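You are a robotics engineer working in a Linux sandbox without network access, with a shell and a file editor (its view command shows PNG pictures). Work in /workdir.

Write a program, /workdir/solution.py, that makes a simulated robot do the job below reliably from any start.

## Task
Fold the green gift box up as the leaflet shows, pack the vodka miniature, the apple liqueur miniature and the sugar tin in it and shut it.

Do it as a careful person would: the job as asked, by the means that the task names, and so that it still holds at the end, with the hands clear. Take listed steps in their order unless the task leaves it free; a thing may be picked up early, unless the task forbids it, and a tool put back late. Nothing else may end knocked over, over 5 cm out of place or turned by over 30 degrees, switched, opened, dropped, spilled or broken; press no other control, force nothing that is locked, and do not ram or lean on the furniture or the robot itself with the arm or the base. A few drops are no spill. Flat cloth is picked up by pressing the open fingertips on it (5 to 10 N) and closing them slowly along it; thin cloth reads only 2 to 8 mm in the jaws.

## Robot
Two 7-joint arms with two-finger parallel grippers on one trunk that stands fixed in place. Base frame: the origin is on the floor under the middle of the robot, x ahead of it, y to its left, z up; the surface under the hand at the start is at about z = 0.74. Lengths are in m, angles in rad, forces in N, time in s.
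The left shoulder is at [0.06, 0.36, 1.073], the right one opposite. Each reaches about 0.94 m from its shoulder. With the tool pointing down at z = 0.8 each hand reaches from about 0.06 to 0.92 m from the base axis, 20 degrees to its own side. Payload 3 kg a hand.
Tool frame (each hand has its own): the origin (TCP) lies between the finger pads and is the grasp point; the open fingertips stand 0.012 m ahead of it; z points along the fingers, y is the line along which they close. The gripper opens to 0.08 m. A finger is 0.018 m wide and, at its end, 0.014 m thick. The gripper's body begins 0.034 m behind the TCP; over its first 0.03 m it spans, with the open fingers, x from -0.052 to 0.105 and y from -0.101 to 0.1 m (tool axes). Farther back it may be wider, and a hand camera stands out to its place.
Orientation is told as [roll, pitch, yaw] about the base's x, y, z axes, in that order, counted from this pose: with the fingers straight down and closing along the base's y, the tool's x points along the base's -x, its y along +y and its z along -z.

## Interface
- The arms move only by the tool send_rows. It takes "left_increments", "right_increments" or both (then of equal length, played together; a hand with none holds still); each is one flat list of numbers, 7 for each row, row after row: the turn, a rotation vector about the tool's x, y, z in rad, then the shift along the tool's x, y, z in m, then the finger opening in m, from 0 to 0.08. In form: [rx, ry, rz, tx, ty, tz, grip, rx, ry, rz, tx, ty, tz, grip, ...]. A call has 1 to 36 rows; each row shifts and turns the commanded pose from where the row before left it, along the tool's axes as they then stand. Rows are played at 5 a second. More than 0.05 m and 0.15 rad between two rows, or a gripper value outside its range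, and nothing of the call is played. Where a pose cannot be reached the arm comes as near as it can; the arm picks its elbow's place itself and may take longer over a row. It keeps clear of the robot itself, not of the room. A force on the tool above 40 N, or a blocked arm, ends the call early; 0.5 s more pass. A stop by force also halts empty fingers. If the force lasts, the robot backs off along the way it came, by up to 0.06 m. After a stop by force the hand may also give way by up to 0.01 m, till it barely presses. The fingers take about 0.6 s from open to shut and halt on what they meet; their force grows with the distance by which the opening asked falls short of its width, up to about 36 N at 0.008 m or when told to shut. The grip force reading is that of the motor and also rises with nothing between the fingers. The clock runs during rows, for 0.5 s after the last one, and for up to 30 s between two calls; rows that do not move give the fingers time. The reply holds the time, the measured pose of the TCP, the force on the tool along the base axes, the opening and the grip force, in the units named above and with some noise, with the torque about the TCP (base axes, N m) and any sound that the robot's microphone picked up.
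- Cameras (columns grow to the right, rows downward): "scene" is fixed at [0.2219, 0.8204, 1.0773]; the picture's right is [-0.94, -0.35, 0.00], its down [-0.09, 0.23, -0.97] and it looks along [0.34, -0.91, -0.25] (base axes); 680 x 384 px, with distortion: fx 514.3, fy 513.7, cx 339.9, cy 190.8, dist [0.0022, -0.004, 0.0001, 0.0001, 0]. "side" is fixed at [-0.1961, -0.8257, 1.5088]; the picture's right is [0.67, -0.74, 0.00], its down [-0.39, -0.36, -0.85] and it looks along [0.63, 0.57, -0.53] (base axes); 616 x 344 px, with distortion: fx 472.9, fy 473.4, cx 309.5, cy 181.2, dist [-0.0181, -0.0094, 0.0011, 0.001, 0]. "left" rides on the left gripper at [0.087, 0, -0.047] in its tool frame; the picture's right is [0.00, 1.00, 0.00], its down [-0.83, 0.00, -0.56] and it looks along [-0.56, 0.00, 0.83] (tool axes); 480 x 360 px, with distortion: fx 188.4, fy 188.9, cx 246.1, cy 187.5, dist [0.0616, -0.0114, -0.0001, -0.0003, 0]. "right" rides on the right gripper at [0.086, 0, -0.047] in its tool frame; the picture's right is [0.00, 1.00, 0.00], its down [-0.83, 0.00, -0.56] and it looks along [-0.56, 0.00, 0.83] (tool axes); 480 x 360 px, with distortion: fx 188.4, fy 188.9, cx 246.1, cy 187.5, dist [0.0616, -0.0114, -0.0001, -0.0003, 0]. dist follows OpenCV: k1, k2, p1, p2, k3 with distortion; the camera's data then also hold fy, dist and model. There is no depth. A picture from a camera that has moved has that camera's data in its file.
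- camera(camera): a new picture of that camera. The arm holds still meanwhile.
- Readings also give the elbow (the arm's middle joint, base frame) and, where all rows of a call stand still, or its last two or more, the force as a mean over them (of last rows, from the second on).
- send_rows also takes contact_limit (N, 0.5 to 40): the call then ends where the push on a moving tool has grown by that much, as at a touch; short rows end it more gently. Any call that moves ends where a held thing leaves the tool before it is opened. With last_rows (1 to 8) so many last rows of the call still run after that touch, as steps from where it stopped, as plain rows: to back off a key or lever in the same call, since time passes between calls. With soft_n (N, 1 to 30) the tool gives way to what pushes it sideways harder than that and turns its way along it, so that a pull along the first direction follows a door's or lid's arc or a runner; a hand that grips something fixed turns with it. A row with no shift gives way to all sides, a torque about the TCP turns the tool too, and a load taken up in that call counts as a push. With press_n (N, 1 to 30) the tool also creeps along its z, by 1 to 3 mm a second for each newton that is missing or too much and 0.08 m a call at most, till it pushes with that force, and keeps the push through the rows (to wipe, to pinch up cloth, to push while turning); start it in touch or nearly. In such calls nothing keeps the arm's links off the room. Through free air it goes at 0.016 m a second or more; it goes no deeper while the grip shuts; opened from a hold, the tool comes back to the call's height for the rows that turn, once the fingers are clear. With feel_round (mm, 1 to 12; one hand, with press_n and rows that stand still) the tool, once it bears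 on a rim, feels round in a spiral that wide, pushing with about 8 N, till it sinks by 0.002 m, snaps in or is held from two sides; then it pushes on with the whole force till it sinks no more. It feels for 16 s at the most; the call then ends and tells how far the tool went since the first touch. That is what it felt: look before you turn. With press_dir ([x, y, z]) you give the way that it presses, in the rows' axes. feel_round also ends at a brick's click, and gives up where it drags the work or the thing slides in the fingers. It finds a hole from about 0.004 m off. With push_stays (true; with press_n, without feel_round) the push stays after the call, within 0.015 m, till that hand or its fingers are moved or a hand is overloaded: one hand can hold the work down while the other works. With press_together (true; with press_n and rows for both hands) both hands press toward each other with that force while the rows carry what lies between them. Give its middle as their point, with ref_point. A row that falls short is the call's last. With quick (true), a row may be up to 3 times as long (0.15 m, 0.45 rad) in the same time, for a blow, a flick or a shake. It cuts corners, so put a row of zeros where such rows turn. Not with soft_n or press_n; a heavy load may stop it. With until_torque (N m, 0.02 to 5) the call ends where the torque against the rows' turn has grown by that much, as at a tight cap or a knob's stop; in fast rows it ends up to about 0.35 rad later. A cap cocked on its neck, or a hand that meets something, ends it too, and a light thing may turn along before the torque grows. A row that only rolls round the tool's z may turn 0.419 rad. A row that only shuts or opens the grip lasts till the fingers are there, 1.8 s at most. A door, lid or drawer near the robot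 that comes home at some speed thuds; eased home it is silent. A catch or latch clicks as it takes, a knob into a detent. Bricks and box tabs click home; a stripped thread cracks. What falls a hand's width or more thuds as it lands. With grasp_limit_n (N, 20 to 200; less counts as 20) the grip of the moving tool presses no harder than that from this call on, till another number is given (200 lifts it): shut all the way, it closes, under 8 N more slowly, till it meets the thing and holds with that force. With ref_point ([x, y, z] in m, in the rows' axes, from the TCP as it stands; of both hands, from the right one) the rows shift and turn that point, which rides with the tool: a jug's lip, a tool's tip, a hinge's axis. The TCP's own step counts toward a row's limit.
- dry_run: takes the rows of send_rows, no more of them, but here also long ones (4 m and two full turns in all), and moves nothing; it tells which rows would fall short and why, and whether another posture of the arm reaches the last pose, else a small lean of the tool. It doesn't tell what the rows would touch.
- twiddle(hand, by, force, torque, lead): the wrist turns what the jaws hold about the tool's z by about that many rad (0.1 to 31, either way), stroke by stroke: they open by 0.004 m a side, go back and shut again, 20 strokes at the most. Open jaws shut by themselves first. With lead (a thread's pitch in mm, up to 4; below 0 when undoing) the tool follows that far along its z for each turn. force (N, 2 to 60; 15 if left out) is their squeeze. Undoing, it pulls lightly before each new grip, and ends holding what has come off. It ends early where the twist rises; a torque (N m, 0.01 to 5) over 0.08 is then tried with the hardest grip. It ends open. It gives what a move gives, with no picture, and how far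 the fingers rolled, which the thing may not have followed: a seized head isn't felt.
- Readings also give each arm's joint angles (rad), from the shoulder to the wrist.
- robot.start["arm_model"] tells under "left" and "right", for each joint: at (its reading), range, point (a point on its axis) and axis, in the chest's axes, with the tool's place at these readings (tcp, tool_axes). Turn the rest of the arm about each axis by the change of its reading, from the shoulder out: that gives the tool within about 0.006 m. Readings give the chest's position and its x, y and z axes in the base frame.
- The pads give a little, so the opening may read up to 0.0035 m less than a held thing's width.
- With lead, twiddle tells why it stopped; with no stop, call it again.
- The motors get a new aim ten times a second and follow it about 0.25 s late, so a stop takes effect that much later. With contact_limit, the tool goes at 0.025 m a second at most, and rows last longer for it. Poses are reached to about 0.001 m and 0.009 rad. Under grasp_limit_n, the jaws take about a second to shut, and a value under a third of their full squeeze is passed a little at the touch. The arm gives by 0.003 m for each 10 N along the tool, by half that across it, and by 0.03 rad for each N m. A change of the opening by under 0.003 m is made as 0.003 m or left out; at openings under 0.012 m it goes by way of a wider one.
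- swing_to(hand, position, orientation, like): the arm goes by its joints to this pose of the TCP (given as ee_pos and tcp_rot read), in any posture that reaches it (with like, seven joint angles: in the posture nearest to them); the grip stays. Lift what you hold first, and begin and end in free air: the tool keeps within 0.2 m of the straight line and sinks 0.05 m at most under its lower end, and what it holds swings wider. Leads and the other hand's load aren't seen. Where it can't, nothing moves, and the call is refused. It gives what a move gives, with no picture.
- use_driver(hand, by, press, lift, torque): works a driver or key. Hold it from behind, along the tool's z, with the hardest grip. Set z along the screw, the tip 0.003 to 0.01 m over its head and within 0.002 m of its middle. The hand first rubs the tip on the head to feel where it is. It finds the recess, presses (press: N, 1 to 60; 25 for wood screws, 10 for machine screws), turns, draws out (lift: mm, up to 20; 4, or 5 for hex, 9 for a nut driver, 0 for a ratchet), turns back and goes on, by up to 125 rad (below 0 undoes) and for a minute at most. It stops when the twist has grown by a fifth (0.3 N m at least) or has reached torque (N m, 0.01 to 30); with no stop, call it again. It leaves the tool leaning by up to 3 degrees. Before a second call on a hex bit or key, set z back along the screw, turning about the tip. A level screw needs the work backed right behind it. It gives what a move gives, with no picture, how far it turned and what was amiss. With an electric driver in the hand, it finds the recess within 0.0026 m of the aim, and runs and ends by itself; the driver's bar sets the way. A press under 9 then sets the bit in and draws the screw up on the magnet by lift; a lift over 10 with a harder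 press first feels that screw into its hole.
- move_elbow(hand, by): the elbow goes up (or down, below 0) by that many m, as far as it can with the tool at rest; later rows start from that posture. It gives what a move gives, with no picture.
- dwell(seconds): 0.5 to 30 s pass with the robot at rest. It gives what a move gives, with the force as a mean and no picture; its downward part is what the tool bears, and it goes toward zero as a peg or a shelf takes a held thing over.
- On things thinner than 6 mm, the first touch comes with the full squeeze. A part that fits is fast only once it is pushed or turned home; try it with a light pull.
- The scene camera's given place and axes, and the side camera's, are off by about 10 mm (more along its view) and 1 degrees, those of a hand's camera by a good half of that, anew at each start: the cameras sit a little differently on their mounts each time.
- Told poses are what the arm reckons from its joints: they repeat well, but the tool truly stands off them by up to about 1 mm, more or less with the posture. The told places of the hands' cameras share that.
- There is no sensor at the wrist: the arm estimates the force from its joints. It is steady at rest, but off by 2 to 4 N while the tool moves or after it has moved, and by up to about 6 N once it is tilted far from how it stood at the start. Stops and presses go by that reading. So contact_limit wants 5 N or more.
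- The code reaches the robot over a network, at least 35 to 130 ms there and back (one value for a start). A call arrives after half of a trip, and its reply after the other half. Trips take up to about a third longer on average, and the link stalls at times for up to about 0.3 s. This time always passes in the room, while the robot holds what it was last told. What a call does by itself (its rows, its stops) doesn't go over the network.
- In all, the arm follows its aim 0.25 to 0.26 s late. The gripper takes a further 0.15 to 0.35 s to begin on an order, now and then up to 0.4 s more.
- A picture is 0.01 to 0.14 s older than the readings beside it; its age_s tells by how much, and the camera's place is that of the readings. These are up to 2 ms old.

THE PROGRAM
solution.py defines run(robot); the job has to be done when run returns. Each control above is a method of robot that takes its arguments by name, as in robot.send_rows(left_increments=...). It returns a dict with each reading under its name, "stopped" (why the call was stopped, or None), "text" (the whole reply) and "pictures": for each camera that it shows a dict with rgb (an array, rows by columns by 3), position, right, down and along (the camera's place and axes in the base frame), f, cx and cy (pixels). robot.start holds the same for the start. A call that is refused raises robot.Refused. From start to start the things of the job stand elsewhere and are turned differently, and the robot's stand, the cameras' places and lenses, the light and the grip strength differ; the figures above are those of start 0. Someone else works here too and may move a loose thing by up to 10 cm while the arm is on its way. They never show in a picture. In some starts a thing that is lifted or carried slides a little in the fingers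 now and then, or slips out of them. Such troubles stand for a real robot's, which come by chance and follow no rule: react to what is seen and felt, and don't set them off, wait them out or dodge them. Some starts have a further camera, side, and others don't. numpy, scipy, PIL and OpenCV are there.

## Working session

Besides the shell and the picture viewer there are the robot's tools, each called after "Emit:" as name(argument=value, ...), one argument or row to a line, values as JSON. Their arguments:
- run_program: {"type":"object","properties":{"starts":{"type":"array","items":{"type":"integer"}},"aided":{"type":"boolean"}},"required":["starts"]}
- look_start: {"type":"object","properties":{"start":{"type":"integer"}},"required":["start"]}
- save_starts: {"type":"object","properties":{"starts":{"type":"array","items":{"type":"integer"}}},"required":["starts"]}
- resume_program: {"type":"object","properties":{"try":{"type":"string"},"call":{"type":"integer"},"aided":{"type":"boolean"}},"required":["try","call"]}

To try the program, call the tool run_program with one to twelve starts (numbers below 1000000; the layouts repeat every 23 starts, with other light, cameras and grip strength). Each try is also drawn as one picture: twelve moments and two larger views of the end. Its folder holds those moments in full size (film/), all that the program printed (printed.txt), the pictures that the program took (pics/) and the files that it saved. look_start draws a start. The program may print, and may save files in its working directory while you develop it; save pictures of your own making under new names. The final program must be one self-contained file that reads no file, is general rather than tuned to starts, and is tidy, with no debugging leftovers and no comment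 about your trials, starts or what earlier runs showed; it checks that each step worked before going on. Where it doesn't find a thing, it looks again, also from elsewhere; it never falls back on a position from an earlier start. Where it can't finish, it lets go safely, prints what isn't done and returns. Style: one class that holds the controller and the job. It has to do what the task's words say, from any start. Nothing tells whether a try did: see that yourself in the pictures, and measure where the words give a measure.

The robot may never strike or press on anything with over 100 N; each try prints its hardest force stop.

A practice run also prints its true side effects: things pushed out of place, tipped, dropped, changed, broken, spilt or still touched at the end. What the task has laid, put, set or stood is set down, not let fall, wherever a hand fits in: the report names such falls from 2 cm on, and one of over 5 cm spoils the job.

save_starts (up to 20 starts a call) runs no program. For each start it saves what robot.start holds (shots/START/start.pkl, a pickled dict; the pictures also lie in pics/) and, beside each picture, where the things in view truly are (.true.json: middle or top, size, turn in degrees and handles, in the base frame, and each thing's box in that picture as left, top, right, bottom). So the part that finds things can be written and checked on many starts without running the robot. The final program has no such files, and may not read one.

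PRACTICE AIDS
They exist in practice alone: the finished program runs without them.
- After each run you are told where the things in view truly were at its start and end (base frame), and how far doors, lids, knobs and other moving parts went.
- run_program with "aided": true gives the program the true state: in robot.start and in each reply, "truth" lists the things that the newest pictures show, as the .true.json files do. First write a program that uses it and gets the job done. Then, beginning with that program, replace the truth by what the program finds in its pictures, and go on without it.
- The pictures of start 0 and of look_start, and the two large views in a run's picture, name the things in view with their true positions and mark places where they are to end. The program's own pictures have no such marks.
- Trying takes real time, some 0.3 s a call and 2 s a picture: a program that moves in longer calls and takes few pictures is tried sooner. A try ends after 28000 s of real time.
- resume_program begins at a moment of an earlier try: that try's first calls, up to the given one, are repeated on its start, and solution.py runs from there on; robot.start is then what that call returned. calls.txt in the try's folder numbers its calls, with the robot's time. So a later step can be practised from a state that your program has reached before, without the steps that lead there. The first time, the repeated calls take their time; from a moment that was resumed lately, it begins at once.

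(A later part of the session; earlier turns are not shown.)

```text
truly, parts that move: green gift box left inner wall turns from 90 (shut) to 0 (open) degrees: 0 at the start, 0 to 111.1 on the way, 90 at the end; green gift box left wall top turns from 90 (shut) to 0 (open) degrees: 0 at the start, 0 to 99.4 on the way, 89.3 at the end; green gift box left outer wall turns from 90 (shut) to 0 (open) degrees: 0 at the start, 0 to 90.4 on the way, 89.6 at the end; green gift box right lid wing turns from 90 (shut) to 0 (open) degrees: 0 at the start, 0 to 152.1 on the way, 89.8 at the end; green gift box right back ear turns from 90 (shut) to 0 (open) degrees: 0 at the start, 0 to 146.8 on the way, 89.5 at the end; green gift box left back ear turns from 90 (shut) to 0 (open) degrees: 0 at the start, 0 to 147.1 on the way, 89.6 at the end; green gift box left front ear turns from 90 (shut) to 0 (open) degrees: -0 at the start, -29.4 to 146.5 on the way, 89.5 at the end; green gift box right inner wall turns from 90 (shut) to 0 (open) degrees: 0 at the start, -0.1 to 111.1 on the way, 90 at the end
The box is folded, packed and shut.

start 403: the program ran to its end; ended at 1035 s after 503 calls; force stops 0; side effects: none; picture: runs/092_start403/film.png
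truly, at the start (base frame, m): green gift box middle [0.398, -0.053, 0.741], turned -109.0 degrees; vodka miniature middle [0.39, -0.343, 0.75], turned 102.0 degrees; green gift box inside top [0.401, -0.054, 0.743], turned -109.0 degrees; apple liqueur miniature middle [0.567, -0.289, 0.75], turned -26.0 degrees; sugar tin middle [0.634, 0.282, 0.749], turned -133.0 degrees; green gift box left inner wall middle [0.464, 0.14, 0.741], turned to 0.0 degrees (shut 90.0, open 0.0); green gift box left wall top middle [0.453, 0.108, 0.741], turned to 0.0 degrees (shut 90.0, open 0.0); green gift box left outer wall middle [0.441, 0.075, 0.741], turned to 0.0 degrees (shut 90.0, open 0.0); green gift box left back ear middle [0.526, 0.038, 0.741], turned to 0.0 degrees (shut 90.0, open 0.0); green gift box left front ear middle [0.352, 0.097, 0.741], turned to -0.0 degrees (shut 90.0, open 0.0); green gift box left lid wing middle [0.61, -0.004, 0.741], turned to 0.0 degrees (shut 90.0, open 0.0); green gift box back wall middle [0.486, -0.083, 0.741], turned to -0.0 degrees (shut 90.0, open 0.0); green gift box right lid wing middle [0.536, -0.222, 0.741], turned to 0.0 degrees (shut 90.0, open 0.0); green gift box front wall middle [0.31, -0.023, 0.741], turned to 0.0 degrees (shut 90.0, open 0.0); green gift box lid middle [0.572, -0.113, 0.741], turned to -0.0 degrees (shut 90.0, open 0.0); green gift box right back ear middle [0.443, -0.203, 0.741], turned to 0.0 degrees (shut 90.0, open 0.0)
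truly, at the end (base frame, m): green gift box middle [0.477, 0.025, 0.741], turned -89.0 degrees; vodka miniature middle [0.477, 0.074, 0.753], turned 93.0 degrees; green gift box inside top [0.481, 0.025, 0.743], turned -89.0 degrees; apple liqueur miniature middle [0.476, -0.023, 0.753], turned -87.0 degrees; sugar tin middle [0.476, 0.024, 0.752], turned -134.0 degrees; green gift box left wall top middle [0.475, 0.125, 0.805], turned to 88.5 degrees (shut 90.0, open 0.0); green gift box left outer wall middle [0.475, 0.129, 0.773], turned to 89.6 degrees (shut 90.0, open 0.0); green gift box left lid wing middle [0.475, 0.117, 0.779], turned to 89.4 degrees (shut 90.0, open 0.0); green gift box left inner wall middle [0.475, 0.121, 0.774], turned to 90.8 degrees (shut 90.0, open 0.0); green gift box left front ear middle [0.44, 0.125, 0.772], turned to 89.5 degrees (shut 90.0, open 0.0); green gift box left back ear middle [0.508, 0.126, 0.771], turned to 89.6 degrees (shut 90.0, open 0.0); green gift box lid middle [0.477, 0.025, 0.802], turned to 91.1 degrees (shut 90.0, open 0.0); green gift box right wall top middle [0.479, -0.075, 0.805], turned to 88.5 degrees (shut 90.0, open 0.0); green gift box tuck flap middle [0.418, 0.024, 0.772], turned to 88.5 degrees (shut 90.0, open 0.0); green gift box front wall middle [0.415, 0.024, 0.773], turned to 89.2 degrees (shut 90.0, open 0.0); green gift box back wall middle [0.538, 0.026, 0.773], turned to 91.1 degrees (shut 90.0, open 0.0)
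truly, parts that move: green gift box left inner wall turns from 90 (shut) to 0 (open) degrees: 0 at the start, 0 to 118.6 on the way, 90.8 at the end; green gift box left wall top turns from 90 (shut) to 0 (open) degrees: 0 at the start, 0 to 99.2 on the way, 88.5 at the end; green gift box left outer wall turns from 90 (shut) to 0 (open) degrees: 0 at the start, 0 to 90.4 on the way, 89.6 at the end; green gift box left back ear turns from 90 (shut) to 0 (open) degrees: 0 at the start, 0 to 147.4 on the way, 89.6 at the end; green gift box left front ear turns from 90 (shut) to 0 (open) degrees: -0 at the start, -29.8 to 144.8 on the way, 89.5 at the end; green gift box left lid wing turns from 90 (shut) to 0 (open) degrees: 0 at the start, 0 to 151.6 on the way, 89.4 at the end; green gift box back wall turns from 90 (shut) to 0 (open) degrees: -0 at the start, -0.1 to 92.2 on the way, 91.1 at the end; green gift box right lid wing turns from 90 (shut) to 0 (open) degrees: 0 at the start, 0 to 151.9 on the way, 89.7 at the end
Could not raise the back wall: stopped in row 7 (right hand): the held thing left the tool; the commanded pose is now the measured one
Could not pack the sugar tin: stopped in row 13 (left hand): the held thing left the tool; the commanded pose is now the measured one
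The box is folded, packed and shut.

start 404: the program ran to its end; ended at 979 s after 474 calls; force stops 0; side effects: none; picture: runs/092_start404/film.png
truly, at the start (base frame, m): green gift box middle [0.52, 0.038, 0.741], turned -85.0 degrees; vodka miniature middle [0.398, -0.221, 0.75], turned 159.0 degrees; green gift box inside top [0.524, 0.039, 0.743], turned -85.0 degrees; apple liqueur miniature middle [0.674, -0.24, 0.75], turned 70.0 degrees; sugar tin middle [0.62, 0.308, 0.749], turned 48.0 degrees; green gift box right inner wall middle [0.539, -0.165, 0.741], turned to 0.0 degrees (shut 90.0, open 0.0); green gift box right wall top middle [0.536, -0.131, 0.741], turned to 0.0 degrees (shut 90.0, open 0.0); green gift box left back ear middle [0.6, 0.174, 0.741], turned to 0.0 degrees (shut 90.0, open 0.0); green gift box left inner wall middle [0.501, 0.241, 0.741], turned to 0.0 degrees (shut 90.0, open 0.0); green gift box left wall top middle [0.504, 0.207, 0.741], turned to 0.0 degrees (shut 90.0, open 0.0); green gift box right outer wall middle [0.533, -0.096, 0.741], turned to 0.0 degrees (shut 90.0, open 0.0); green gift box left outer wall middle [0.508, 0.173, 0.741], turned to 0.0 degrees (shut 90.0, open 0.0); green gift box right back ear middle [0.623, -0.08, 0.741], turned to 0.0 degrees (shut 90.0, open 0.0); green gift box left lid wing middle [0.694, 0.17, 0.741], turned to 0.0 degrees (shut 90.0, open 0.0); green gift box right front ear middle [0.44, -0.097, 0.741], turned to -0.0 degrees (shut 90.0, open 0.0); green gift box left front ear middle [0.417, 0.157, 0.741], turned to -0.0 degrees (shut 90.0, open 0.0)
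truly, at the end (base frame, m): green gift box middle [0.535, 0.027, 0.741], turned -83.0 degrees; vodka miniature middle [0.531, 0.077, 0.753], turned 99.0 degrees; green gift box inside top [0.539, 0.027, 0.743], turned -83.0 degrees; apple liqueur miniature middle [0.541, -0.02, 0.753], turned 97.0 degrees; sugar tin middle [0.536, 0.026, 0.752], turned 55.0 degrees; green gift box left wall top middle [0.523, 0.126, 0.804], turned to 91.2 degrees (shut 90.0, open 0.0); green gift box left outer wall middle [0.523, 0.13, 0.773], turned to 89.6 degrees (shut 90.0, open 0.0); green gift box left lid wing middle [0.525, 0.118, 0.779], turned to 90.4 degrees (shut 90.0, open 0.0); green gift box left front ear middle [0.489, 0.122, 0.772], turned to 89.5 degrees (shut 90.0, open 0.0); green gift box left inner wall middle [0.524, 0.123, 0.773], turned to 88.2 degrees (shut 90.0, open 0.0); green gift box left back ear middle [0.557, 0.13, 0.771], turned to 89.6 degrees (shut 90.0, open 0.0); green gift box lid middle [0.535, 0.027, 0.802], turned to 91.1 degrees (shut 90.0, open 0.0); green gift box right wall top middle [0.547, -0.073, 0.804], turned to 91.3 degrees (shut 90.0, open 0.0); green gift box tuck flap middle [0.477, 0.02, 0.772], turned to 88.5 degrees (shut 90.0, open 0.0); green gift box front wall middle [0.474, 0.02, 0.773], turned to 89.3 degrees (shut 90.0, open 0.0); green gift box back wall middle [0.596, 0.034, 0.773], turned to 91.1 degrees (shut 90.0, open 0.0)
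truly, parts that move: green gift box right inner wall turns from 90 (shut) to 0 (open) degrees: 0 at the start, 0 to 119.8 on the way, 88 at the end; green gift box right wall top turns from 90 (shut) to 0 (open) degrees: 0 at the start, 0 to 99.4 on the way, 91.3 at the end; green gift box left back ear turns from 90 (shut) to 0 (open) degrees: 0 at the start, 0 to 147.2 on the way, 89.6 at the end; green gift box left inner wall turns from 90 (shut) to 0 (open) degrees: 0 at the start, 0 to 119.4 on the way, 88.2 at the end; green gift box left wall top turns from 90 (shut) to 0 (open) degrees: 0 at the start, 0 to 99.3 on the way, 91.2 at the end; green gift box right outer wall turns from 90 (shut) to 0 (open) degrees: 0 at the start, 0 to 90.4 on the way, 89.6 at the end; green gift box left outer wall turns from 90 (shut) to 0 (open) degrees: 0 at the start, 0 to 90.4 on the way, 89.6 at the end; green gift box right back ear turns from 90 (shut) to 0 (open) degrees: 0 at the start, 0 to 147.1 on the way, 89.5 at the end
Could not pack the apple liqueur miniature: stopped in row 12 (right hand): the held thing left the tool; the commanded pose is now the measured one
The box is folded, packed and shut.

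start 405: the program ran to its end; ended at 943 s after 455 calls; force stops 0; side effects: none; picture: runs/092_start405/film.png
truly, at the start (base frame, m): green gift box middle [0.471, -0.009, 0.741], turned -106.0 degrees; vodka miniature middle [0.424, -0.32, 0.75], turned -60.0 degrees; green gift box inside top [0.475, -0.01, 0.743], turned -106.0 degrees; apple liqueur miniature middle [0.605, -0.276, 0.75], turned 131.0 degrees; sugar tin middle [0.47, 0.304, 0.749], turned -93.0 degrees; green gift box left outer wall middle [0.51, 0.121, 0.741], turned to 0.0 degrees (shut 90.0, open 0.0); green gift box left wall top middle [0.52, 0.154, 0.741], turned to 0.0 degrees (shut 90.0, open 0.0); green gift box left inner wall middle [0.529, 0.187, 0.741], turned to 0.0 degrees (shut 90.0, open 0.0); green gift box left back ear middle [0.596, 0.088, 0.741], turned to 0.0 degrees (shut 90.0, open 0.0); green gift box left front ear middle [0.42, 0.14, 0.741], turned to -0.0 degrees (shut 90.0, open 0.0); green gift box back wall middle [0.561, -0.035, 0.741], turned to -0.0 degrees (shut 90.0, open 0.0); green gift box right inner wall middle [0.414, -0.204, 0.741], turned to 0.0 degrees (shut 90.0, open 0.0); green gift box front wall middle [0.383, 0.018, 0.741], turned to 0.0 degrees (shut 90.0, open 0.0); green gift box right back ear middle [0.523, -0.157, 0.741], turned to 0.0 degrees (shut 90.0, open 0.0); green gift box right wall top middle [0.423, -0.171, 0.741], turned to 0.0 degrees (shut 90.0, open 0.0); green gift box left lid wing middle [0.682, 0.05, 0.741], turned to 0.0 degrees (shut 90.0, open 0.0)
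truly, at the end (base frame, m): green gift box middle [0.47, 0.026, 0.741], turned -92.0 degrees; vodka miniature middle [0.473, 0.076, 0.753], turned -94.0 degrees; green gift box inside top [0.474, 0.026, 0.743], turned -92.0 degrees; apple liqueur miniature middle [0.469, -0.023, 0.753], turned 87.0 degrees; sugar tin middle [0.468, 0.024, 0.752], turned -96.0 degrees; green gift box left wall top middle [0.473, 0.126, 0.805], turned to 89.2 degrees (shut 90.0, open 0.0); green gift box left outer wall middle [0.473, 0.13, 0.773], turned to 89.6 degrees (shut 90.0, open 0.0); green gift box left lid wing middle [0.473, 0.118, 0.779], turned to 89.1 degrees (shut 90.0, open 0.0); green gift box left inner wall middle [0.473, 0.122, 0.774], turned to 90.1 degrees (shut 90.0, open 0.0); green gift box left front ear middle [0.439, 0.127, 0.772], turned to 89.5 degrees (shut 90.0, open 0.0); green gift box left back ear middle [0.506, 0.125, 0.771], turned to 89.6 degrees (shut 90.0, open 0.0); green gift box lid middle [0.47, 0.026, 0.802], turned to 91.1 degrees (shut 90.0, open 0.0); green gift box right wall top middle [0.466, -0.074, 0.805], turned to 89.5 degrees (shut 90.0, open 0.0); green gift box tuck flap middle [0.411, 0.028, 0.772], turned to 88.5 degrees (shut 90.0, open 0.0); green gift box front wall middle [0.408, 0.028, 0.773], turned to 89.2 degrees (shut 90.0, open 0.0); green gift box back wall middle [0.531, 0.024, 0.773], turned to 91.1 degrees (shut 90.0, open 0.0)
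truly, parts that move: green gift box left outer wall turns from 90 (shut) to 0 (open) degrees: 0 at the start, 0 to 90.4 on the way, 89.6 at the end; green gift box left wall top turns from 90 (shut) to 0 (open) degrees: 0 at the start, 0 to 99.3 on the way, 89.2 at the end; green gift box left inner wall turns from 90 (shut) to 0 (open) degrees: 0 at the start, 0 to 112.1 on the way, 90.1 at the end; green gift box left back ear turns from 90 (shut) to 0 (open) degrees: 0 at the start, 0 to 147.6 on the way, 89.6 at the end; green gift box left front ear turns from 90 (shut) to 0 (open) degrees: -0 at the start, -28.3 to 145.8 on the way, 89.5 at the end; green gift box back wall turns from 90 (shut) to 0 (open) degrees: -0 at the start, -0 to 91.6 on the way, 91.1 at the end; green gift box right inner wall turns from 90 (shut) to 0 (open) degrees: 0 at the start, 0 to 109.2 on the way, 89.8 at the end; green gift box front wall turns from 90 (shut) to 0 (open) degrees: 0 at the start, 0 to 148.4 on the way, 89.2 at the end
The box is folded, packed and shut.

start 406: the program ran to its end; ended at 1017 s after 495 calls; force stops 1, the hardest at 40 N; side effects: none; picture: runs/092_start406/film.png
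truly, at the start (base frame, m): green gift box middle [0.491, 0.072, 0.741], turned -87.0 degrees; vodka miniature middle [0.456, -0.221, 0.75], turned -141.0 degrees; green gift box inside top [0.495, 0.072, 0.743], turned -87.0 degrees; apple liqueur miniature middle [0.648, -0.145, 0.75], turned 180.0 degrees; sugar tin middle [0.75, 0.375, 0.749], turned 60.0 degrees; green gift box left outer wall middle [0.483, 0.206, 0.741], turned to 0.0 degrees (shut 90.0, open 0.0); green gift box left wall top middle [0.481, 0.241, 0.741], turned to 0.0 degrees (shut 90.0, open 0.0); green gift box left back ear middle [0.575, 0.204, 0.741], turned to 0.0 degrees (shut 90.0, open 0.0); green gift box left inner wall middle [0.478, 0.275, 0.741], turned to 0.0 degrees (shut 90.0, open 0.0); green gift box right inner wall middle [0.503, -0.132, 0.741], turned to 0.0 degrees (shut 90.0, open 0.0); green gift box right back ear middle [0.59, -0.05, 0.741], turned to 0.0 degrees (shut 90.0, open 0.0); green gift box right wall top middle [0.501, -0.098, 0.741], turned to 0.0 degrees (shut 90.0, open 0.0); green gift box right outer wall middle [0.499, -0.063, 0.741], turned to 0.0 degrees (shut 90.0, open 0.0); green gift box left front ear middle [0.392, 0.193, 0.741], turned to -0.0 degrees (shut 90.0, open 0.0); green gift box back wall middle [0.584, 0.077, 0.741], turned to -0.0 degrees (shut 90.0, open 0.0); green gift box right lid wing middle [0.683, -0.032, 0.741], turned to 0.0 degrees (shut 90.0, open 0.0)
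truly, at the end (base frame, m): green gift box middle [0.479, 0.105, 0.741], turned -90.0 degrees; vodka miniature middle [0.479, 0.154, 0.753], turned -89.0 degrees; green gift box inside top [0.483, 0.105, 0.743], turned -90.0 degrees; apple liqueur miniature middle [0.481, 0.055, 0.753], turned 91.0 degrees; sugar tin middle [0.479, 0.103, 0.752], turned -8.0 degrees; green gift box left wall top middle [0.479, 0.205, 0.804], turned to 90.8 degrees (shut 90.0, open 0.0); green gift box left outer wall middle [0.479, 0.209, 0.773], turned to 89.6 degrees (shut 90.0, open 0.0); green gift box left lid wing middle [0.479, 0.197, 0.779], turned to 89.1 degrees (shut 90.0, open 0.0); green gift box left front ear middle [0.444, 0.205, 0.772], turned to 89.5 degrees (shut 90.0, open 0.0); green gift box left inner wall middle [0.479, 0.201, 0.773], turned to 88.5 degrees (shut 90.0, open 0.0); green gift box left back ear middle [0.512, 0.205, 0.771], turned to 89.6 degrees (shut 90.0, open 0.0); green gift box lid middle [0.479, 0.105, 0.802], turned to 91.1 degrees (shut 90.0, open 0.0); green gift box right wall top middle [0.479, 0.005, 0.805], turned to 88.5 degrees (shut 90.0, open 0.0); green gift box tuck flap middle [0.42, 0.105, 0.772], turned to 88.5 degrees (shut 90.0, open 0.0); green gift box front wall middle [0.417, 0.105, 0.773], turned to 89.2 degrees (shut 90.0, open 0.0); green gift box back wall middle [0.54, 0.105, 0.773], turned to 91.2 degrees (shut 90.0, open 0.0)
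truly, parts that move: green gift box left outer wall turns from 90 (shut) to 0 (open) degrees: 0 at the start, 0 to 90.4 on the way, 89.6 at the end; green gift box left wall top turns from 90 (shut) to 0 (open) degrees: 0 at the start, 0 to 99 on the way, 90.8 at the end; green gift box left back ear turns from 90 (shut) to 0 (open) degrees: 0 at the start, 0 to 146.3 on the way, 89.6 at the end; green gift box left inner wall turns from 90 (shut) to 0 (open) degrees: 0 at the start, 0 to 115.8 on the way, 88.5 at the end; green gift box right inner wall turns from 90 (shut) to 0 (open) degrees: 0 at the start, 0 to 114.7 on the way, 90.9 at the end; green gift box right back ear turns from 90 (shut) to 0 (open) degrees: 0 at the start, 0 to 146.1 on the way, 89.5 at the end; green gift box right wall top turns from 90 (shut) to 0 (open) degrees: 0 at the start, 0 to 99.3 on the way, 88.5 at the end; green gift box right outer wall turns from 90 (shut) to 0 (open) degrees: 0 at the start, 0 to 90.4 on the way, 89.6 at the end
Could not pack the vodka miniature: stopped in row 17 (right hand): the held thing left the tool; the commanded pose is now the measured one
Could not pack the sugar tin: stopped in row 9 (left hand): the held thing left the tool; the commanded pose is now the measured one
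The box is folded, packed and shut.

start 407: the program ran to its end; ended at 981 s after 471 calls; force stops 0; side effects: none; picture: runs/092_start407/film.png
truly, at the start (base frame, m): green gift box middle [0.479, 0.112, 0.741], turned -75.0 degrees; vodka miniature middle [0.741, -0.074, 0.75], turned -29.0 degrees; green gift box inside top [0.482, 0.113, 0.743], turned -75.0 degrees; apple liqueur miniature middle [0.506, -0.212, 0.75], turned -107.0 degrees; sugar tin middle [0.622, 0.403, 0.749], turned 28.0 degrees; green gift box left back ear middle [0.535, 0.259, 0.741], turned to 0.0 degrees (shut 90.0, open 0.0); green gift box left lid wing middle [0.628, 0.271, 0.741], turned to 0.0 degrees (shut 90.0, open 0.0); green gift box left outer wall middle [0.444, 0.243, 0.741], turned to 0.0 degrees (shut 90.0, open 0.0); green gift box left wall top middle [0.435, 0.276, 0.741], turned to 0.0 degrees (shut 90.0, open 0.0); green gift box back wall middle [0.569, 0.136, 0.741], turned to -0.0 degrees (shut 90.0, open 0.0); green gift box left inner wall middle [0.426, 0.309, 0.741], turned to 0.0 degrees (shut 90.0, open 0.0); green gift box lid middle [0.657, 0.159, 0.741], turned to -0.0 degrees (shut 90.0, open 0.0); green gift box left front ear middle [0.357, 0.212, 0.741], turned to -0.0 degrees (shut 90.0, open 0.0); green gift box tuck flap middle [0.742, 0.182, 0.741], turned to -0.0 degrees (shut 90.0, open 0.0); green gift box front wall middle [0.389, 0.088, 0.741], turned to 0.0 degrees (shut 90.0, open 0.0); green gift box right back ear middle [0.6, 0.012, 0.741], turned to 0.0 degrees (shut 90.0, open 0.0)
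truly, at the end (base frame, m): green gift box middle [0.481, 0.101, 0.741], turned -90.0 degrees; green gift box inside top [0.485, 0.102, 0.743], turned -90.0 degrees; apple liqueur miniature middle [0.481, 0.054, 0.753], turned -89.0 degrees; sugar tin middle [0.479, 0.101, 0.752], turned 27.0 degrees; green gift box left wall top middle [0.48, 0.202, 0.805], turned to 89.3 degrees (shut 90.0, open 0.0); green gift box left outer wall middle [0.48, 0.205, 0.773], turned to 89.6 degrees (shut 90.0, open 0.0); green gift box left lid wing middle [0.48, 0.194, 0.779], turned to 89.9 degrees (shut 90.0, open 0.0); green gift box left inner wall middle [0.48, 0.198, 0.774], turned to 90.0 degrees (shut 90.0, open 0.0); green gift box left front ear middle [0.445, 0.201, 0.772], turned to 89.5 degrees (shut 90.0, open 0.0); green gift box left back ear middle [0.513, 0.202, 0.771], turned to 89.6 degrees (shut 90.0, open 0.0); green gift box lid middle [0.481, 0.101, 0.802], turned to 91.1 degrees (shut 90.0, open 0.0); green gift box right wall top middle [0.481, 0.001, 0.805], turned to 89.9 degrees (shut 90.0, open 0.0); green gift box tuck flap middle [0.422, 0.101, 0.772], turned to 88.5 degrees (shut 90.0, open 0.0); green gift box front wall middle [0.419, 0.101, 0.773], turned to 89.3 degrees (shut 90.0, open 0.0); green gift box back wall middle [0.541, 0.102, 0.773], turned to 91.1 degrees (shut 90.0, open 0.0); green gift box right outer wall middle [0.481, -0.002, 0.773], turned to 89.6 degrees (shut 90.0, open 0.0)
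truly, parts that move: green gift box left back ear turns from 90 (shut) to 0 (open) degrees: 0 at the start, 0 to 147.4 on the way, 89.6 at the end; green gift box left lid wing turns from 90 (shut) to 0 (open) degrees: 0 at the start, 0 to 152.3 on the way, 89.9 at the end; green gift box left outer wall turns from 90 (shut) to 0 (open) degrees: 0 at the start, 0 to 90.4 on the way, 89.6 at the end; green gift box left wall top turns from 90 (shut) to 0 (open) degrees: 0 at the start, 0 to 99.3 on the way, 89.3 at the end; green gift box back wall turns from 90 (shut) to 0 (open) degrees: -0 at the start, -0 to 92.3 on the way, 91.1 at the end; green gift box left inner wall turns from 90 (shut) to 0 (open) degrees: 0 at the start, 0 to 110 on the way, 90 at the end; green gift box lid turns from 90 (shut) to 0 (open) degrees: -0 at the start, -5.8 to 91.1 on the way, 91.1 at the end; green gift box left front ear turns from 90 (shut) to 0 (open) degrees: -0 at the start, -27.8 to 144.8 on the way, 89.5 at the end
Could not pack the sugar tin: the sugar tin is no longer where it was
The box is folded, packed and shut.

start 408: the program ran to its end; ended at 963 s after 461 calls; force stops 0; side effects: none; picture: runs/092_start408/film.png
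truly, at the start (base frame, m): green gift box middle [0.382, 0.106, 0.741], turned -65.0 degrees; vodka miniature middle [0.371, -0.211, 0.75], turned -124.0 degrees; green gift box inside top [0.386, 0.107, 0.743], turned -65.0 degrees; apple liqueur miniature middle [0.575, -0.121, 0.75], turned -34.0 degrees; sugar tin middle [0.7, 0.385, 0.749], turned 151.0 degrees; green gift box left lid wing middle [0.5, 0.289, 0.741], turned to 0.0 degrees (shut 90.0, open 0.0); green gift box tuck flap middle [0.628, 0.222, 0.741], turned to -0.0 degrees (shut 90.0, open 0.0); green gift box lid middle [0.549, 0.185, 0.741], turned to -0.0 degrees (shut 90.0, open 0.0); green gift box right inner wall middle [0.47, -0.079, 0.741], turned to 0.0 degrees (shut 90.0, open 0.0); green gift box left back ear middle [0.41, 0.26, 0.741], turned to 0.0 degrees (shut 90.0, open 0.0); green gift box right wall top middle [0.455, -0.048, 0.741], turned to 0.0 degrees (shut 90.0, open 0.0); green gift box right back ear middle [0.52, 0.03, 0.741], turned to 0.0 degrees (shut 90.0, open 0.0); green gift box right outer wall middle [0.44, -0.016, 0.741], turned to 0.0 degrees (shut 90.0, open 0.0); green gift box back wall middle [0.466, 0.146, 0.741], turned to -0.0 degrees (shut 90.0, open 0.0); green gift box right lid wing middle [0.599, 0.081, 0.741], turned to 0.0 degrees (shut 90.0, open 0.0); gift box leaflet middle [0.844, 0.097, 0.873], turned -81.0 degrees
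truly, at the end (base frame, m): green gift box middle [0.427, 0.12, 0.741], turned -90.0 degrees; vodka miniature middle [0.427, 0.171, 0.753], turned -90.0 degrees; green gift box inside top [0.431, 0.12, 0.743], turned -90.0 degrees; apple liqueur miniature middle [0.429, 0.072, 0.753], turned -89.0 degrees; sugar tin middle [0.427, 0.119, 0.752], turned 152.0 degrees; green gift box left wall top middle [0.427, 0.22, 0.805], turned to 88.6 degrees (shut 90.0, open 0.0); green gift box left outer wall middle [0.427, 0.223, 0.773], turned to 89.6 degrees (shut 90.0, open 0.0); green gift box left lid wing middle [0.427, 0.212, 0.779], turned to 90.4 degrees (shut 90.0, open 0.0); green gift box left inner wall middle [0.427, 0.216, 0.774], turned to 90.8 degrees (shut 90.0, open 0.0); green gift box left front ear middle [0.392, 0.22, 0.772], turned to 89.5 degrees (shut 90.0, open 0.0); green gift box left back ear middle [0.46, 0.22, 0.771], turned to 89.6 degrees (shut 90.0, open 0.0); green gift box lid middle [0.428, 0.12, 0.802], turned to 91.1 degrees (shut 90.0, open 0.0); green gift box right wall top middle [0.428, 0.02, 0.805], turned to 89.4 degrees (shut 90.0, open 0.0); green gift box tuck flap middle [0.368, 0.119, 0.772], turned to 88.5 degrees (shut 90.0, open 0.0); green gift box front wall middle [0.365, 0.119, 0.773], turned to 89.2 degrees (shut 90.0, open 0.0); green gift box back wall middle [0.488, 0.12, 0.773], turned to 91.2 degrees (shut 90.0, open 0.0)
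truly, parts that move: green gift box left lid wing turns from 90 (shut) to 0 (open) degrees: 0 at the start, 0 to 152.8 on the way, 90.4 at the end; green gift box tuck flap turns from 90 (shut) to 0 (open) degrees: -0 at the start, -1.4 to 110.2 on the way, 88.5 at the end; green gift box lid turns from 90 (shut) to 0 (open) degrees: -0 at the start, -5.4 to 91.1 on the way, 91.1 at the end; green gift box right inner wall turns from 90 (shut) to 0 (open) degrees: 0 at the start, 0 to 113.4 on the way, 89.9 at the end; green gift box left back ear turns from 90 (shut) to 0 (open) degrees: 0 at the start, 0 to 146.1 on the way, 89.6 at the end; green gift box right wall top turns from 90 (shut) to 0 (open) degrees: 0 at the start, 0 to 99.2 on the way, 89.4 at the end; green gift box right back ear turns from 90 (shut) to 0 (open) degrees: 0 at the start, 0 to 146.7 on the way, 89.5 at the end; green gift box right outer wall turns from 90 (shut) to 0 (open) degrees: 0 at the start, 0 to 90.4 on the way, 89.6 at the end
The box is folded, packed and shut.

start 409: the program ran to its end; ended at 944 s after 455 calls; force stops 0; side effects: none; picture: runs/092_start409/film.png
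truly, at the start (base frame, m): green gift box middle [0.527, 0.01, 0.741], turned -107.0 degrees; vodka miniature middle [0.395, -0.251, 0.75], turned 137.0 degrees; green gift box inside top [0.531, 0.009, 0.743], turned -107.0 degrees; apple liqueur miniature middle [0.617, -0.219, 0.75], turned -60.0 degrees; sugar tin middle [0.645, 0.323, 0.749], turned -124.0 degrees; green gift box left front ear middle [0.477, 0.159, 0.741], turned to -0.0 degrees (shut 90.0, open 0.0); green gift box left inner wall middle [0.587, 0.206, 0.741], turned to 0.0 degrees (shut 90.0, open 0.0); green gift box left wall top middle [0.577, 0.173, 0.741], turned to 0.0 degrees (shut 90.0, open 0.0); green gift box left outer wall middle [0.567, 0.14, 0.741], turned to 0.0 degrees (shut 90.0, open 0.0); green gift box right inner wall middle [0.467, -0.185, 0.741], turned to 0.0 degrees (shut 90.0, open 0.0); green gift box right wall top middle [0.477, -0.152, 0.741], turned to 0.0 degrees (shut 90.0, open 0.0); green gift box front wall middle [0.438, 0.038, 0.741], turned to 0.0 degrees (shut 90.0, open 0.0); green gift box left back ear middle [0.652, 0.105, 0.741], turned to 0.0 degrees (shut 90.0, open 0.0); green gift box right back ear middle [0.577, -0.138, 0.741], turned to 0.0 degrees (shut 90.0, open 0.0); green gift box right outer wall middle [0.487, -0.119, 0.741], turned to 0.0 degrees (shut 90.0, open 0.0); green gift box right lid wing middle [0.67, -0.154, 0.741], turned to 0.0 degrees (shut 90.0, open 0.0)
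truly, at the end (base frame, m): green gift box middle [0.526, 0.055, 0.741], turned -88.0 degrees; vodka miniature middle [0.527, 0.104, 0.753], turned 94.0 degrees; green gift box inside top [0.53, 0.055, 0.743], turned -88.0 degrees; apple liqueur miniature middle [0.529, 0.007, 0.753], turned -87.0 degrees; sugar tin middle [0.526, 0.053, 0.752], turned -122.0 degrees; green gift box left wall top middle [0.521, 0.155, 0.805], turned to 88.8 degrees (shut 90.0, open 0.0); green gift box left outer wall middle [0.521, 0.158, 0.773], turned to 89.6 degrees (shut 90.0, open 0.0); green gift box left lid wing middle [0.522, 0.147, 0.779], turned to 89.8 degrees (shut 90.0, open 0.0); green gift box left front ear middle [0.487, 0.154, 0.772], turned to 89.5 degrees (shut 90.0, open 0.0); green gift box left inner wall middle [0.522, 0.151, 0.774], turned to 90.6 degrees (shut 90.0, open 0.0); green gift box left back ear middle [0.555, 0.156, 0.771], turned to 89.6 degrees (shut 90.0, open 0.0); green gift box right wall top middle [0.53, -0.045, 0.805], turned to 88.3 degrees (shut 90.0, open 0.0); green gift box lid middle [0.526, 0.055, 0.802], turned to 91.1 degrees (shut 90.0, open 0.0); green gift box tuck flap middle [0.467, 0.053, 0.772], turned to 88.5 degrees (shut 90.0, open 0.0); green gift box front wall middle [0.464, 0.052, 0.773], turned to 89.3 degrees (shut 90.0, open 0.0); green gift box back wall middle [0.587, 0.058, 0.773], turned to 91.1 degrees (shut 90.0, open 0.0)
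truly, parts that move: green gift box left front ear turns from 90 (shut) to 0 (open) degrees: -0 at the start, -27.8 to 145 on the way, 89.5 at the end; green gift box left inner wall turns from 90 (shut) to 0 (open) degrees: 0 at the start, 0 to 117.5 on the way, 90.6 at the end; green gift box left wall top turns from 90 (shut) to 0 (open) degrees: 0 at the start, 0 to 99.2 on the way, 88.8 at the end; green gift box left outer wall turns from 90 (shut) to 0 (open) degrees: 0 at the start, 0 to 90.4 on the way, 89.6 at the end; green gift box right inner wall turns from 90 (shut) to 0 (open) degrees: 0 at the start, 0 to 114.8 on the way, 91 at the end; green gift box right wall top turns from 90 (shut) to 0 (open) degrees: 0 at the start, 0 to 99.3 on the way, 88.3 at the end; green gift box front wall turns from 90 (shut) to 0 (open) degrees: 0 at the start, 0 to 148.3 on the way, 89.3 at the end; green gift box left back ear turns from 90 (shut) to 0 (open) degrees: 0 at the start, 0 to 146.9 on the way, 89.6 at the end
The box is folded, packed and shut.

start 410: the program ran to its end; ended at 987 s after 478 calls; force stops 0; side effects: none; picture: runs/092_start410/film.png
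truly, at the start (base frame, m): green gift box middle [0.466, 0.109, 0.741], turned -51.0 degrees; vodka miniature middle [0.515, -0.16, 0.75], turned -29.0 degrees; green gift box inside top [0.469, 0.111, 0.743], turned -51.0 degrees; apple liqueur miniature middle [0.651, -0.108, 0.75], turned 41.0 degrees; sugar tin middle [0.596, 0.414, 0.749], turned -49.0 degrees; green gift box right front ear middle [0.475, -0.048, 0.741], turned to -0.0 degrees (shut 90.0, open 0.0); green gift box left lid wing middle [0.537, 0.315, 0.741], turned to 0.0 degrees (shut 90.0, open 0.0); green gift box right inner wall middle [0.594, -0.05, 0.741], turned to 0.0 degrees (shut 90.0, open 0.0); green gift box left back ear middle [0.457, 0.265, 0.741], turned to 0.0 degrees (shut 90.0, open 0.0); green gift box right wall top middle [0.573, -0.023, 0.741], turned to 0.0 degrees (shut 90.0, open 0.0); green gift box right outer wall middle [0.551, 0.004, 0.741], turned to 0.0 degrees (shut 90.0, open 0.0); green gift box lid middle [0.609, 0.225, 0.741], turned to -0.0 degrees (shut 90.0, open 0.0); green gift box left wall top middle [0.359, 0.24, 0.741], turned to 0.0 degrees (shut 90.0, open 0.0); green gift box left outer wall middle [0.381, 0.213, 0.741], turned to 0.0 degrees (shut 90.0, open 0.0); green gift box back wall middle [0.538, 0.167, 0.741], turned to -0.0 degrees (shut 90.0, open 0.0); green gift box left inner wall middle [0.337, 0.267, 0.741], turned to 0.0 degrees (shut 90.0, open 0.0)
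truly, at the end (base frame, m): green gift box middle [0.467, 0.14, 0.741], turned -93.0 degrees; vodka miniature middle [0.472, 0.19, 0.753], turned -92.0 degrees; green gift box inside top [0.471, 0.14, 0.743], turned -93.0 degrees; apple liqueur miniature middle [0.466, 0.093, 0.753], turned 86.0 degrees; sugar tin middle [0.468, 0.139, 0.752], turned -52.0 degrees; green gift box left wall top middle [0.473, 0.24, 0.805], turned to 88.8 degrees (shut 90.0, open 0.0); green gift box left outer wall middle [0.473, 0.243, 0.773], turned to 89.6 degrees (shut 90.0, open 0.0); green gift box left lid wing middle [0.473, 0.232, 0.779], turned to 90.2 degrees (shut 90.0, open 0.0); green gift box left inner wall middle [0.473, 0.236, 0.774], turned to 90.5 degrees (shut 90.0, open 0.0); green gift box left front ear middle [0.439, 0.242, 0.772], turned to 89.5 degrees (shut 90.0, open 0.0); green gift box left back ear middle [0.506, 0.238, 0.771], turned to 89.6 degrees (shut 90.0, open 0.0); green gift box lid middle [0.468, 0.14, 0.802], turned to 91.2 degrees (shut 90.0, open 0.0); green gift box right wall top middle [0.462, 0.04, 0.804], turned to 90.5 degrees (shut 90.0, open 0.0); green gift box tuck flap middle [0.409, 0.143, 0.772], turned to 88.3 degrees (shut 90.0, open 0.0); green gift box front wall middle [0.405, 0.144, 0.773], turned to 89.3 degrees (shut 90.0, open 0.0); green gift box back wall middle [0.528, 0.137, 0.773], turned to 91.0 degrees (shut 90.0, open 0.0)
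truly, parts that move: green gift box right front ear turns from 90 (shut) to 0 (open) degrees: -0 at the start, -27.8 to 145.4 on the way, 89.5 at the end; green gift box left lid wing turns from 90 (shut) to 0 (open) degrees: 0 at the start, 0 to 152.6 on the way, 90.2 at the end; green gift box right inner wall turns from 90 (shut) to 0 (open) degrees: 0 at the start, 0 to 115.3 on the way, 88.8 at the end; green gift box left back ear turns from 90 (shut) to 0 (open) degrees: 0 at the start, 0 to 147.6 on the way, 89.6 at the end; green gift box right wall top turns from 90 (shut) to 0 (open) degrees: 0 at the start, 0 to 99.1 on the way, 90.5 at the end; green gift box right outer wall turns from 90 (shut) to 0 (open) degrees: 0 at the start, 0 to 90.4 on the way, 89.6 at the end; green gift box lid turns from 90 (shut) to 0 (open) degrees: -0 at the start, -5.4 to 91.3 on the way, 91.2 at the end; green gift box left wall top turns from 90 (shut) to 0 (open) degrees: 0 at the start, 0 to 99 on the way, 88.8 at the end
The box is folded, packed and shut.

start 411: the program ran to its end; ended at 1076 s after 533 calls; force stops 0; side effects: none; picture: runs/092_start411/film.png
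truly, at the start (base frame, m): green gift box middle [0.554, -0.059, 0.741], turned 70.0 degrees; vodka miniature middle [0.599, -0.337, 0.75], turned -93.0 degrees; green gift box inside top [0.55, -0.057, 0.743], turned 70.0 degrees; apple liqueur miniature middle [0.338, -0.18, 0.75], turned -97.0 degrees; sugar tin middle [0.75, 0.105, 0.749], turned 44.0 degrees; green gift box right inner wall middle [0.623, 0.133, 0.741], turned to 0.0 degrees (shut 90.0, open 0.0); green gift box right wall top middle [0.611, 0.101, 0.741], turned to 0.0 degrees (shut 90.0, open 0.0); green gift box right outer wall middle [0.599, 0.068, 0.741], turned to 0.0 degrees (shut 90.0, open 0.0); green gift box right front ear middle [0.683, 0.03, 0.741], turned to -0.0 degrees (shut 90.0, open 0.0); green gift box right back ear middle [0.511, 0.092, 0.741], turned to 0.0 degrees (shut 90.0, open 0.0); green gift box right lid wing middle [0.418, 0.113, 0.741], turned to 0.0 degrees (shut 90.0, open 0.0); green gift box front wall middle [0.641, -0.09, 0.741], turned to 0.0 degrees (shut 90.0, open 0.0); green gift box left inner wall middle [0.484, -0.25, 0.741], turned to 0.0 degrees (shut 90.0, open 0.0); green gift box back wall middle [0.466, -0.027, 0.741], turned to -0.0 degrees (shut 90.0, open 0.0); green gift box left wall top middle [0.496, -0.218, 0.741], turned to 0.0 degrees (shut 90.0, open 0.0); green gift box left front ear middle [0.597, -0.209, 0.741], turned to -0.0 degrees (shut 90.0, open 0.0)
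truly, at the end (base frame, m): green gift box middle [0.483, 0.038, 0.741], turned -85.0 degrees; vodka miniature middle [0.479, 0.092, 0.753], turned -84.0 degrees; green gift box inside top [0.487, 0.039, 0.743], turned -85.0 degrees; apple liqueur miniature middle [0.488, -0.01, 0.753], turned -84.0 degrees; sugar tin middle [0.483, 0.038, 0.752], turned 48.0 degrees; green gift box left wall top middle [0.476, 0.138, 0.805], turned to 88.4 degrees (shut 90.0, open 0.0); green gift box left outer wall middle [0.475, 0.141, 0.773], turned to 89.6 degrees (shut 90.0, open 0.0); green gift box left lid wing middle [0.477, 0.13, 0.779], turned to 89.8 degrees (shut 90.0, open 0.0); green gift box left front ear middle [0.441, 0.135, 0.772], turned to 89.5 degrees (shut 90.0, open 0.0); green gift box left inner wall middle [0.476, 0.134, 0.774], turned to 90.9 degrees (shut 90.0, open 0.0); green gift box left back ear middle [0.509, 0.141, 0.771], turned to 89.6 degrees (shut 90.0, open 0.0); green gift box lid middle [0.484, 0.038, 0.802], turned to 91.1 degrees (shut 90.0, open 0.0); green gift box right wall top middle [0.491, -0.062, 0.805], turned to 88.9 degrees (shut 90.0, open 0.0); green gift box tuck flap middle [0.425, 0.034, 0.772], turned to 88.5 degrees (shut 90.0, open 0.0); green gift box front wall middle [0.422, 0.033, 0.773], turned to 89.2 degrees (shut 90.0, open 0.0); green gift box back wall middle [0.544, 0.043, 0.773], turned to 91.1 degrees (shut 90.0, open 0.0)
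truly, parts that move: green gift box right inner wall turns from 90 (shut) to 0 (open) degrees: 0 at the start, 0 to 113.5 on the way, 90.5 at the end; green gift box right wall top turns from 90 (shut) to 0 (open) degrees: 0 at the start, 0 to 99 on the way, 88.9 at the end; green gift box right outer wall turns from 90 (shut) to 0 (open) degrees: 0 at the start, 0 to 90.4 on the way, 89.6 at the end; green gift box right front ear turns from 90 (shut) to 0 (open) degrees: -0 at the start, -32.7 to 144.4 on the way, 89.5 at the end; green gift box right back ear turns from 90 (shut) to 0 (open) degrees: 0 at the start, 0 to 146.3 on the way, 89.5 at the end; green gift box right lid wing turns from 90 (shut) to 0 (open) degrees: 0 at the start, 0 to 152.8 on the way, 90.3 at the end; green gift box front wall turns from 90 (shut) to 0 (open) degrees: 0 at the start, 0 to 149.5 on the way, 89.2 at the end; green gift box left inner wall turns from 90 (shut) to 0 (open) degrees: 0 at the start, 0 to 119.4 on the way, 90.9 at the end
The box is folded, packed and shut.
```

```bash
cd /workdir; cat dev/pc.py; ls runs/092_start406; grep -n -i -E "stop|force" runs/092_start406/calls.txt | cut -c1-260 | head -20; echo; grep -n -i -E "stop" runs/092_start403/calls.txt | cut -c1-260 | head; head -3 runs/092_start406/calls.txt | cut -c1-300; ls runs/092_start407/pics | grep png | tail -50 | tr '\n' ' '
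```

```text
"""python3 dev/pc.py RUN call call ... : the pictures of these calls"""
import cv2,glob,sys,numpy as np
d=glob.glob('/workdir/runs/'+sys.argv[1])[0]
ns=[int(l.split()[0]) for l in open(d+'/calls.txt') if 'camera' in l]
fs=[f for f in sorted(glob.glob(d+'/pics/*.png'),key=lambda f:int(f.split('/')[-1].split('_')[0])) if '/000_' not in f]
m=dict(zip(ns[::-1],fs[::-1])); ims=[]
for n in map(int,sys.argv[2:]):
    im=cv2.resize(cv2.imread(m[n]),(320,240)); cv2.putText(im,f'{n} '+m[n].split('_')[-1],(3,14),0,0.5,(0,0,255),1); ims.append(im)
while len(ims)%4 and len(ims)>4: ims.append(ims[0]*0)
cv2.imwrite('/workdir/v/m.png',np.vstack([np.hstack(ims[i:i+4]) for i in range(0,len(ims),4)]))
calls.txt
film
film.png
pics
printed.txt
solution.py

1 4.4 s swing_to
2 8.6 s swing_to
3 8.7 s camera
334_right.png 335_left.png 336_right.png 340_right.png 342_right.png 348_left.png 349_right.png 350_right.png 356_right.png 360_left.png 361_right.png 362_left.png 363_right.png 367_left.png 369_left.png 372_left.png 377_left.png 378_right.png 379_left.png 380_right.png 384_left.png 386_left.png 391_left.png 392_right.png 393_left.png 400_left.png 407_left.png 408_right.png 412_left.png 413_right.png 426_left.png 427_right.png 439_left.png 440_right.png 444_left.png 445_right.png 458_left.png 459_right.png 470_left.png 471_right.png 475_left.png 476_right.png 488_left.png 489_right.png 493_left.png 494_right.png 508_left.png 509_right.png 522_left.png 523_right.png 
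```

```bash
cd /workdir && grep camera runs/092_start407/calls.txt | awk '{print $1}' | tail -50 | tr '\n' ' '; echo; cat runs/092_start406/printed.txt; awk '$1>=255 && $1<=400 {printf "%s:%s:%s ", $1,$2,substr($4,1,2)}' runs/092_start406/calls.txt; echo; awk '$1>=60 && $1<=160 {printf "%s:%s:%s ", $1,$2,substr($4,1,2)}' runs/092_start403/calls.txt
```

```text
291 292 293 297 299 304 305 306 312 316 317 318 319 323 325 327 332 333 334 335 339 341 346 347 348 354 361 362 366 367 379 380 391 392 396 397 409 410 421 422 426 427 438 439 443 444 457 458 470 471 
Could not pack the vodka miniature: stopped in row 17 (right hand): the held thing left the tool; the commanded pose is now the measured one
Could not pack the sugar tin: stopped in row 9 (left hand): the held thing left the tool; the commanded pose is now the measured one
The box is folded, packed and shut.
255:548.2:se 256:551.0:se 257:553.6:sw 258:556.5:se 259:558.0:sw 260:559.2:se 261:559.2:ca 262:559.3:ca 263:559.9:ca 264:559.9:ca 265:562.8:sw 266:564.8:sw 267:567.5:se 268:567.6:ca 269:570.5:se 270:570.6:ca 271:573.3:se 272:575.0:se 273:576.7:se 274:580.3:se 275:584.0:se 276:585.6:se 277:588.3:se 278:591.1:se 279:592.8:sw 280:595.6:sw 281:597.2:se 282:597.2:ca 283:597.3:ca 284:597.9:ca 285:598.0:ca 286:601.0:sw 287:602.6:sw 288:605.4:se 289:605.4:ca 290:608.2:se 291:608.3:ca 292:611.0:se 293:612.6:se 294:614.4:se 295:618.0:se 296:618.0:ca 297:618.0:ca 298:618.2:ca 299:622.0:se 300:624.0:se 301:625.1:se 302:627.7:se 303:629.9:se 304:629.9:ca 305:633.0:se 306:636.5:sw 307:639.2:sw 308:639.2:ca 309:639.3:ca 310:640.0:ca 311:640.0:ca 312:643.0:sw 313:645.8:sw 314:648.5:se 315:648.6:ca 316:651.4:se 317:651.5:ca 318:654.2:se 319:655.9:se 320:657.7:se 321:664.0:se 322:664.1:ca 323:664.1:ca 324:664.3:ca 325:667.7:se 326:669.7:se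 327:670.8:se 328:673.4:se 329:675.5:se 330:675.6:ca 331:678.6:se 332:681.3:sw 333:684.0:sw 334:684.0:ca 335:684.1:ca 336:684.3:ca 337:684.4:ca 338:687.9:sw 339:690.6:sw 340:693.4:se 341:693.4:ca 342:696.1:se 343:696.1:ca 344:698.6:se 345:700.3:se 346:702.1:se 347:704.4:se 348:705.6:se 349:708.2:se 350:710.8:sw 351:713.7:se 352:715.4:sw 353:717.1:sw 354:720.7:sw 355:722.5:se 356:722.5:ca 357:722.6:ca 358:722.8:ca 359:722.9:ca 360:727.2:sw 361:728.9:sw 362:731.7:se 363:731.7:ca 364:734.4:se 365:734.4:ca 366:736.9:se 367:738.6:se 368:740.4:se 369:743.8:se 370:743.8:ca 371:743.9:ca 372:744.0:ca 373:747.4:se 374:749.4:se 375:750.6:se 376:753.1:se 377:754.7:se 378:754.8:ca 379:758.4:se 380:761.3:sw 381:763.7:se 382:766.5:se 383:768.3:sw 384:770.7:se 385:770.7:ca 386:770.8:ca 387:774.1:se 388:775.5:sw 389:778.9:se 390:778.9:ca 391:779.0:ca 392:781.3:se 393:782.8:se 394:785.2:se 395:786.8:sw 396:788.7:sw 397:790.2:sw 398:792.7:se 399:795.1:se 400:799.1:se 
60:127.3:ca 61:130.3:se 62:133.3:se 63:133.4:ca 64:133.4:ca 65:135.7:se 66:136.9:se 67:137.0:ca 68:137.1:ca 69:139.6:se 70:141.3:sw 71:143.1:sw 72:144.5:sw 73:147.5:se 74:150.7:se 75:152.4:se 76:153.6:se 77:155.9:se 78:158.7:se 79:161.7:se 80:163.5:sw 81:165.3:sw 82:167.1:sw 83:169.5:se 84:173.1:se 85:174.6:sw 86:177.0:se 87:177.1:ca 88:177.2:ca 89:180.1:se 90:183.1:se 91:183.2:ca 92:183.3:ca 93:185.6:se 94:186.9:se 95:187.0:ca 96:187.1:ca 97:189.6:se 98:191.3:sw 99:193.0:sw 100:194.4:sw 101:197.4:se 102:200.6:se 103:203.0:se 104:205.2:se 105:207.8:se 106:213.1:se 107:214.5:se 108:220.9:se 109:226.5:dw 110:230.9:se 111:232.3:se 112:234.4:se 113:235.8:se 114:240.0:se 115:243.0:se 116:244.4:sw 117:245.6:sw 118:247.7:sw 119:250.1:se 120:252.5:se 121:253.4:sw 122:255.8:se 123:255.9:ca 124:255.9:ca 125:256.6:ca 126:256.7:ca 127:260.0:se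 128:260.8:sw 129:263.2:se 130:265.6:se 131:266.4:sw 132:268.8:se 133:268.8:ca 134:268.9:ca 135:272.8:se 136:275.6:se 137:275.7:ca 138:275.8:ca 139:278.1:se 140:279.4:se 141:279.5:ca 142:279.6:ca 143:282.9:se 144:288.1:se 145:295.7:dw 146:299.5:se 147:299.5:ca 148:299.6:ca 149:303.5:se 150:310.1:se 151:317.6:dw 152:322.4:se 153:322.5:ca 154:322.6:ca 155:324.6:se 156:328.4:se 157:330.8:se 158:331.6:sw 159:334.0:se 160:336.4:se 
```

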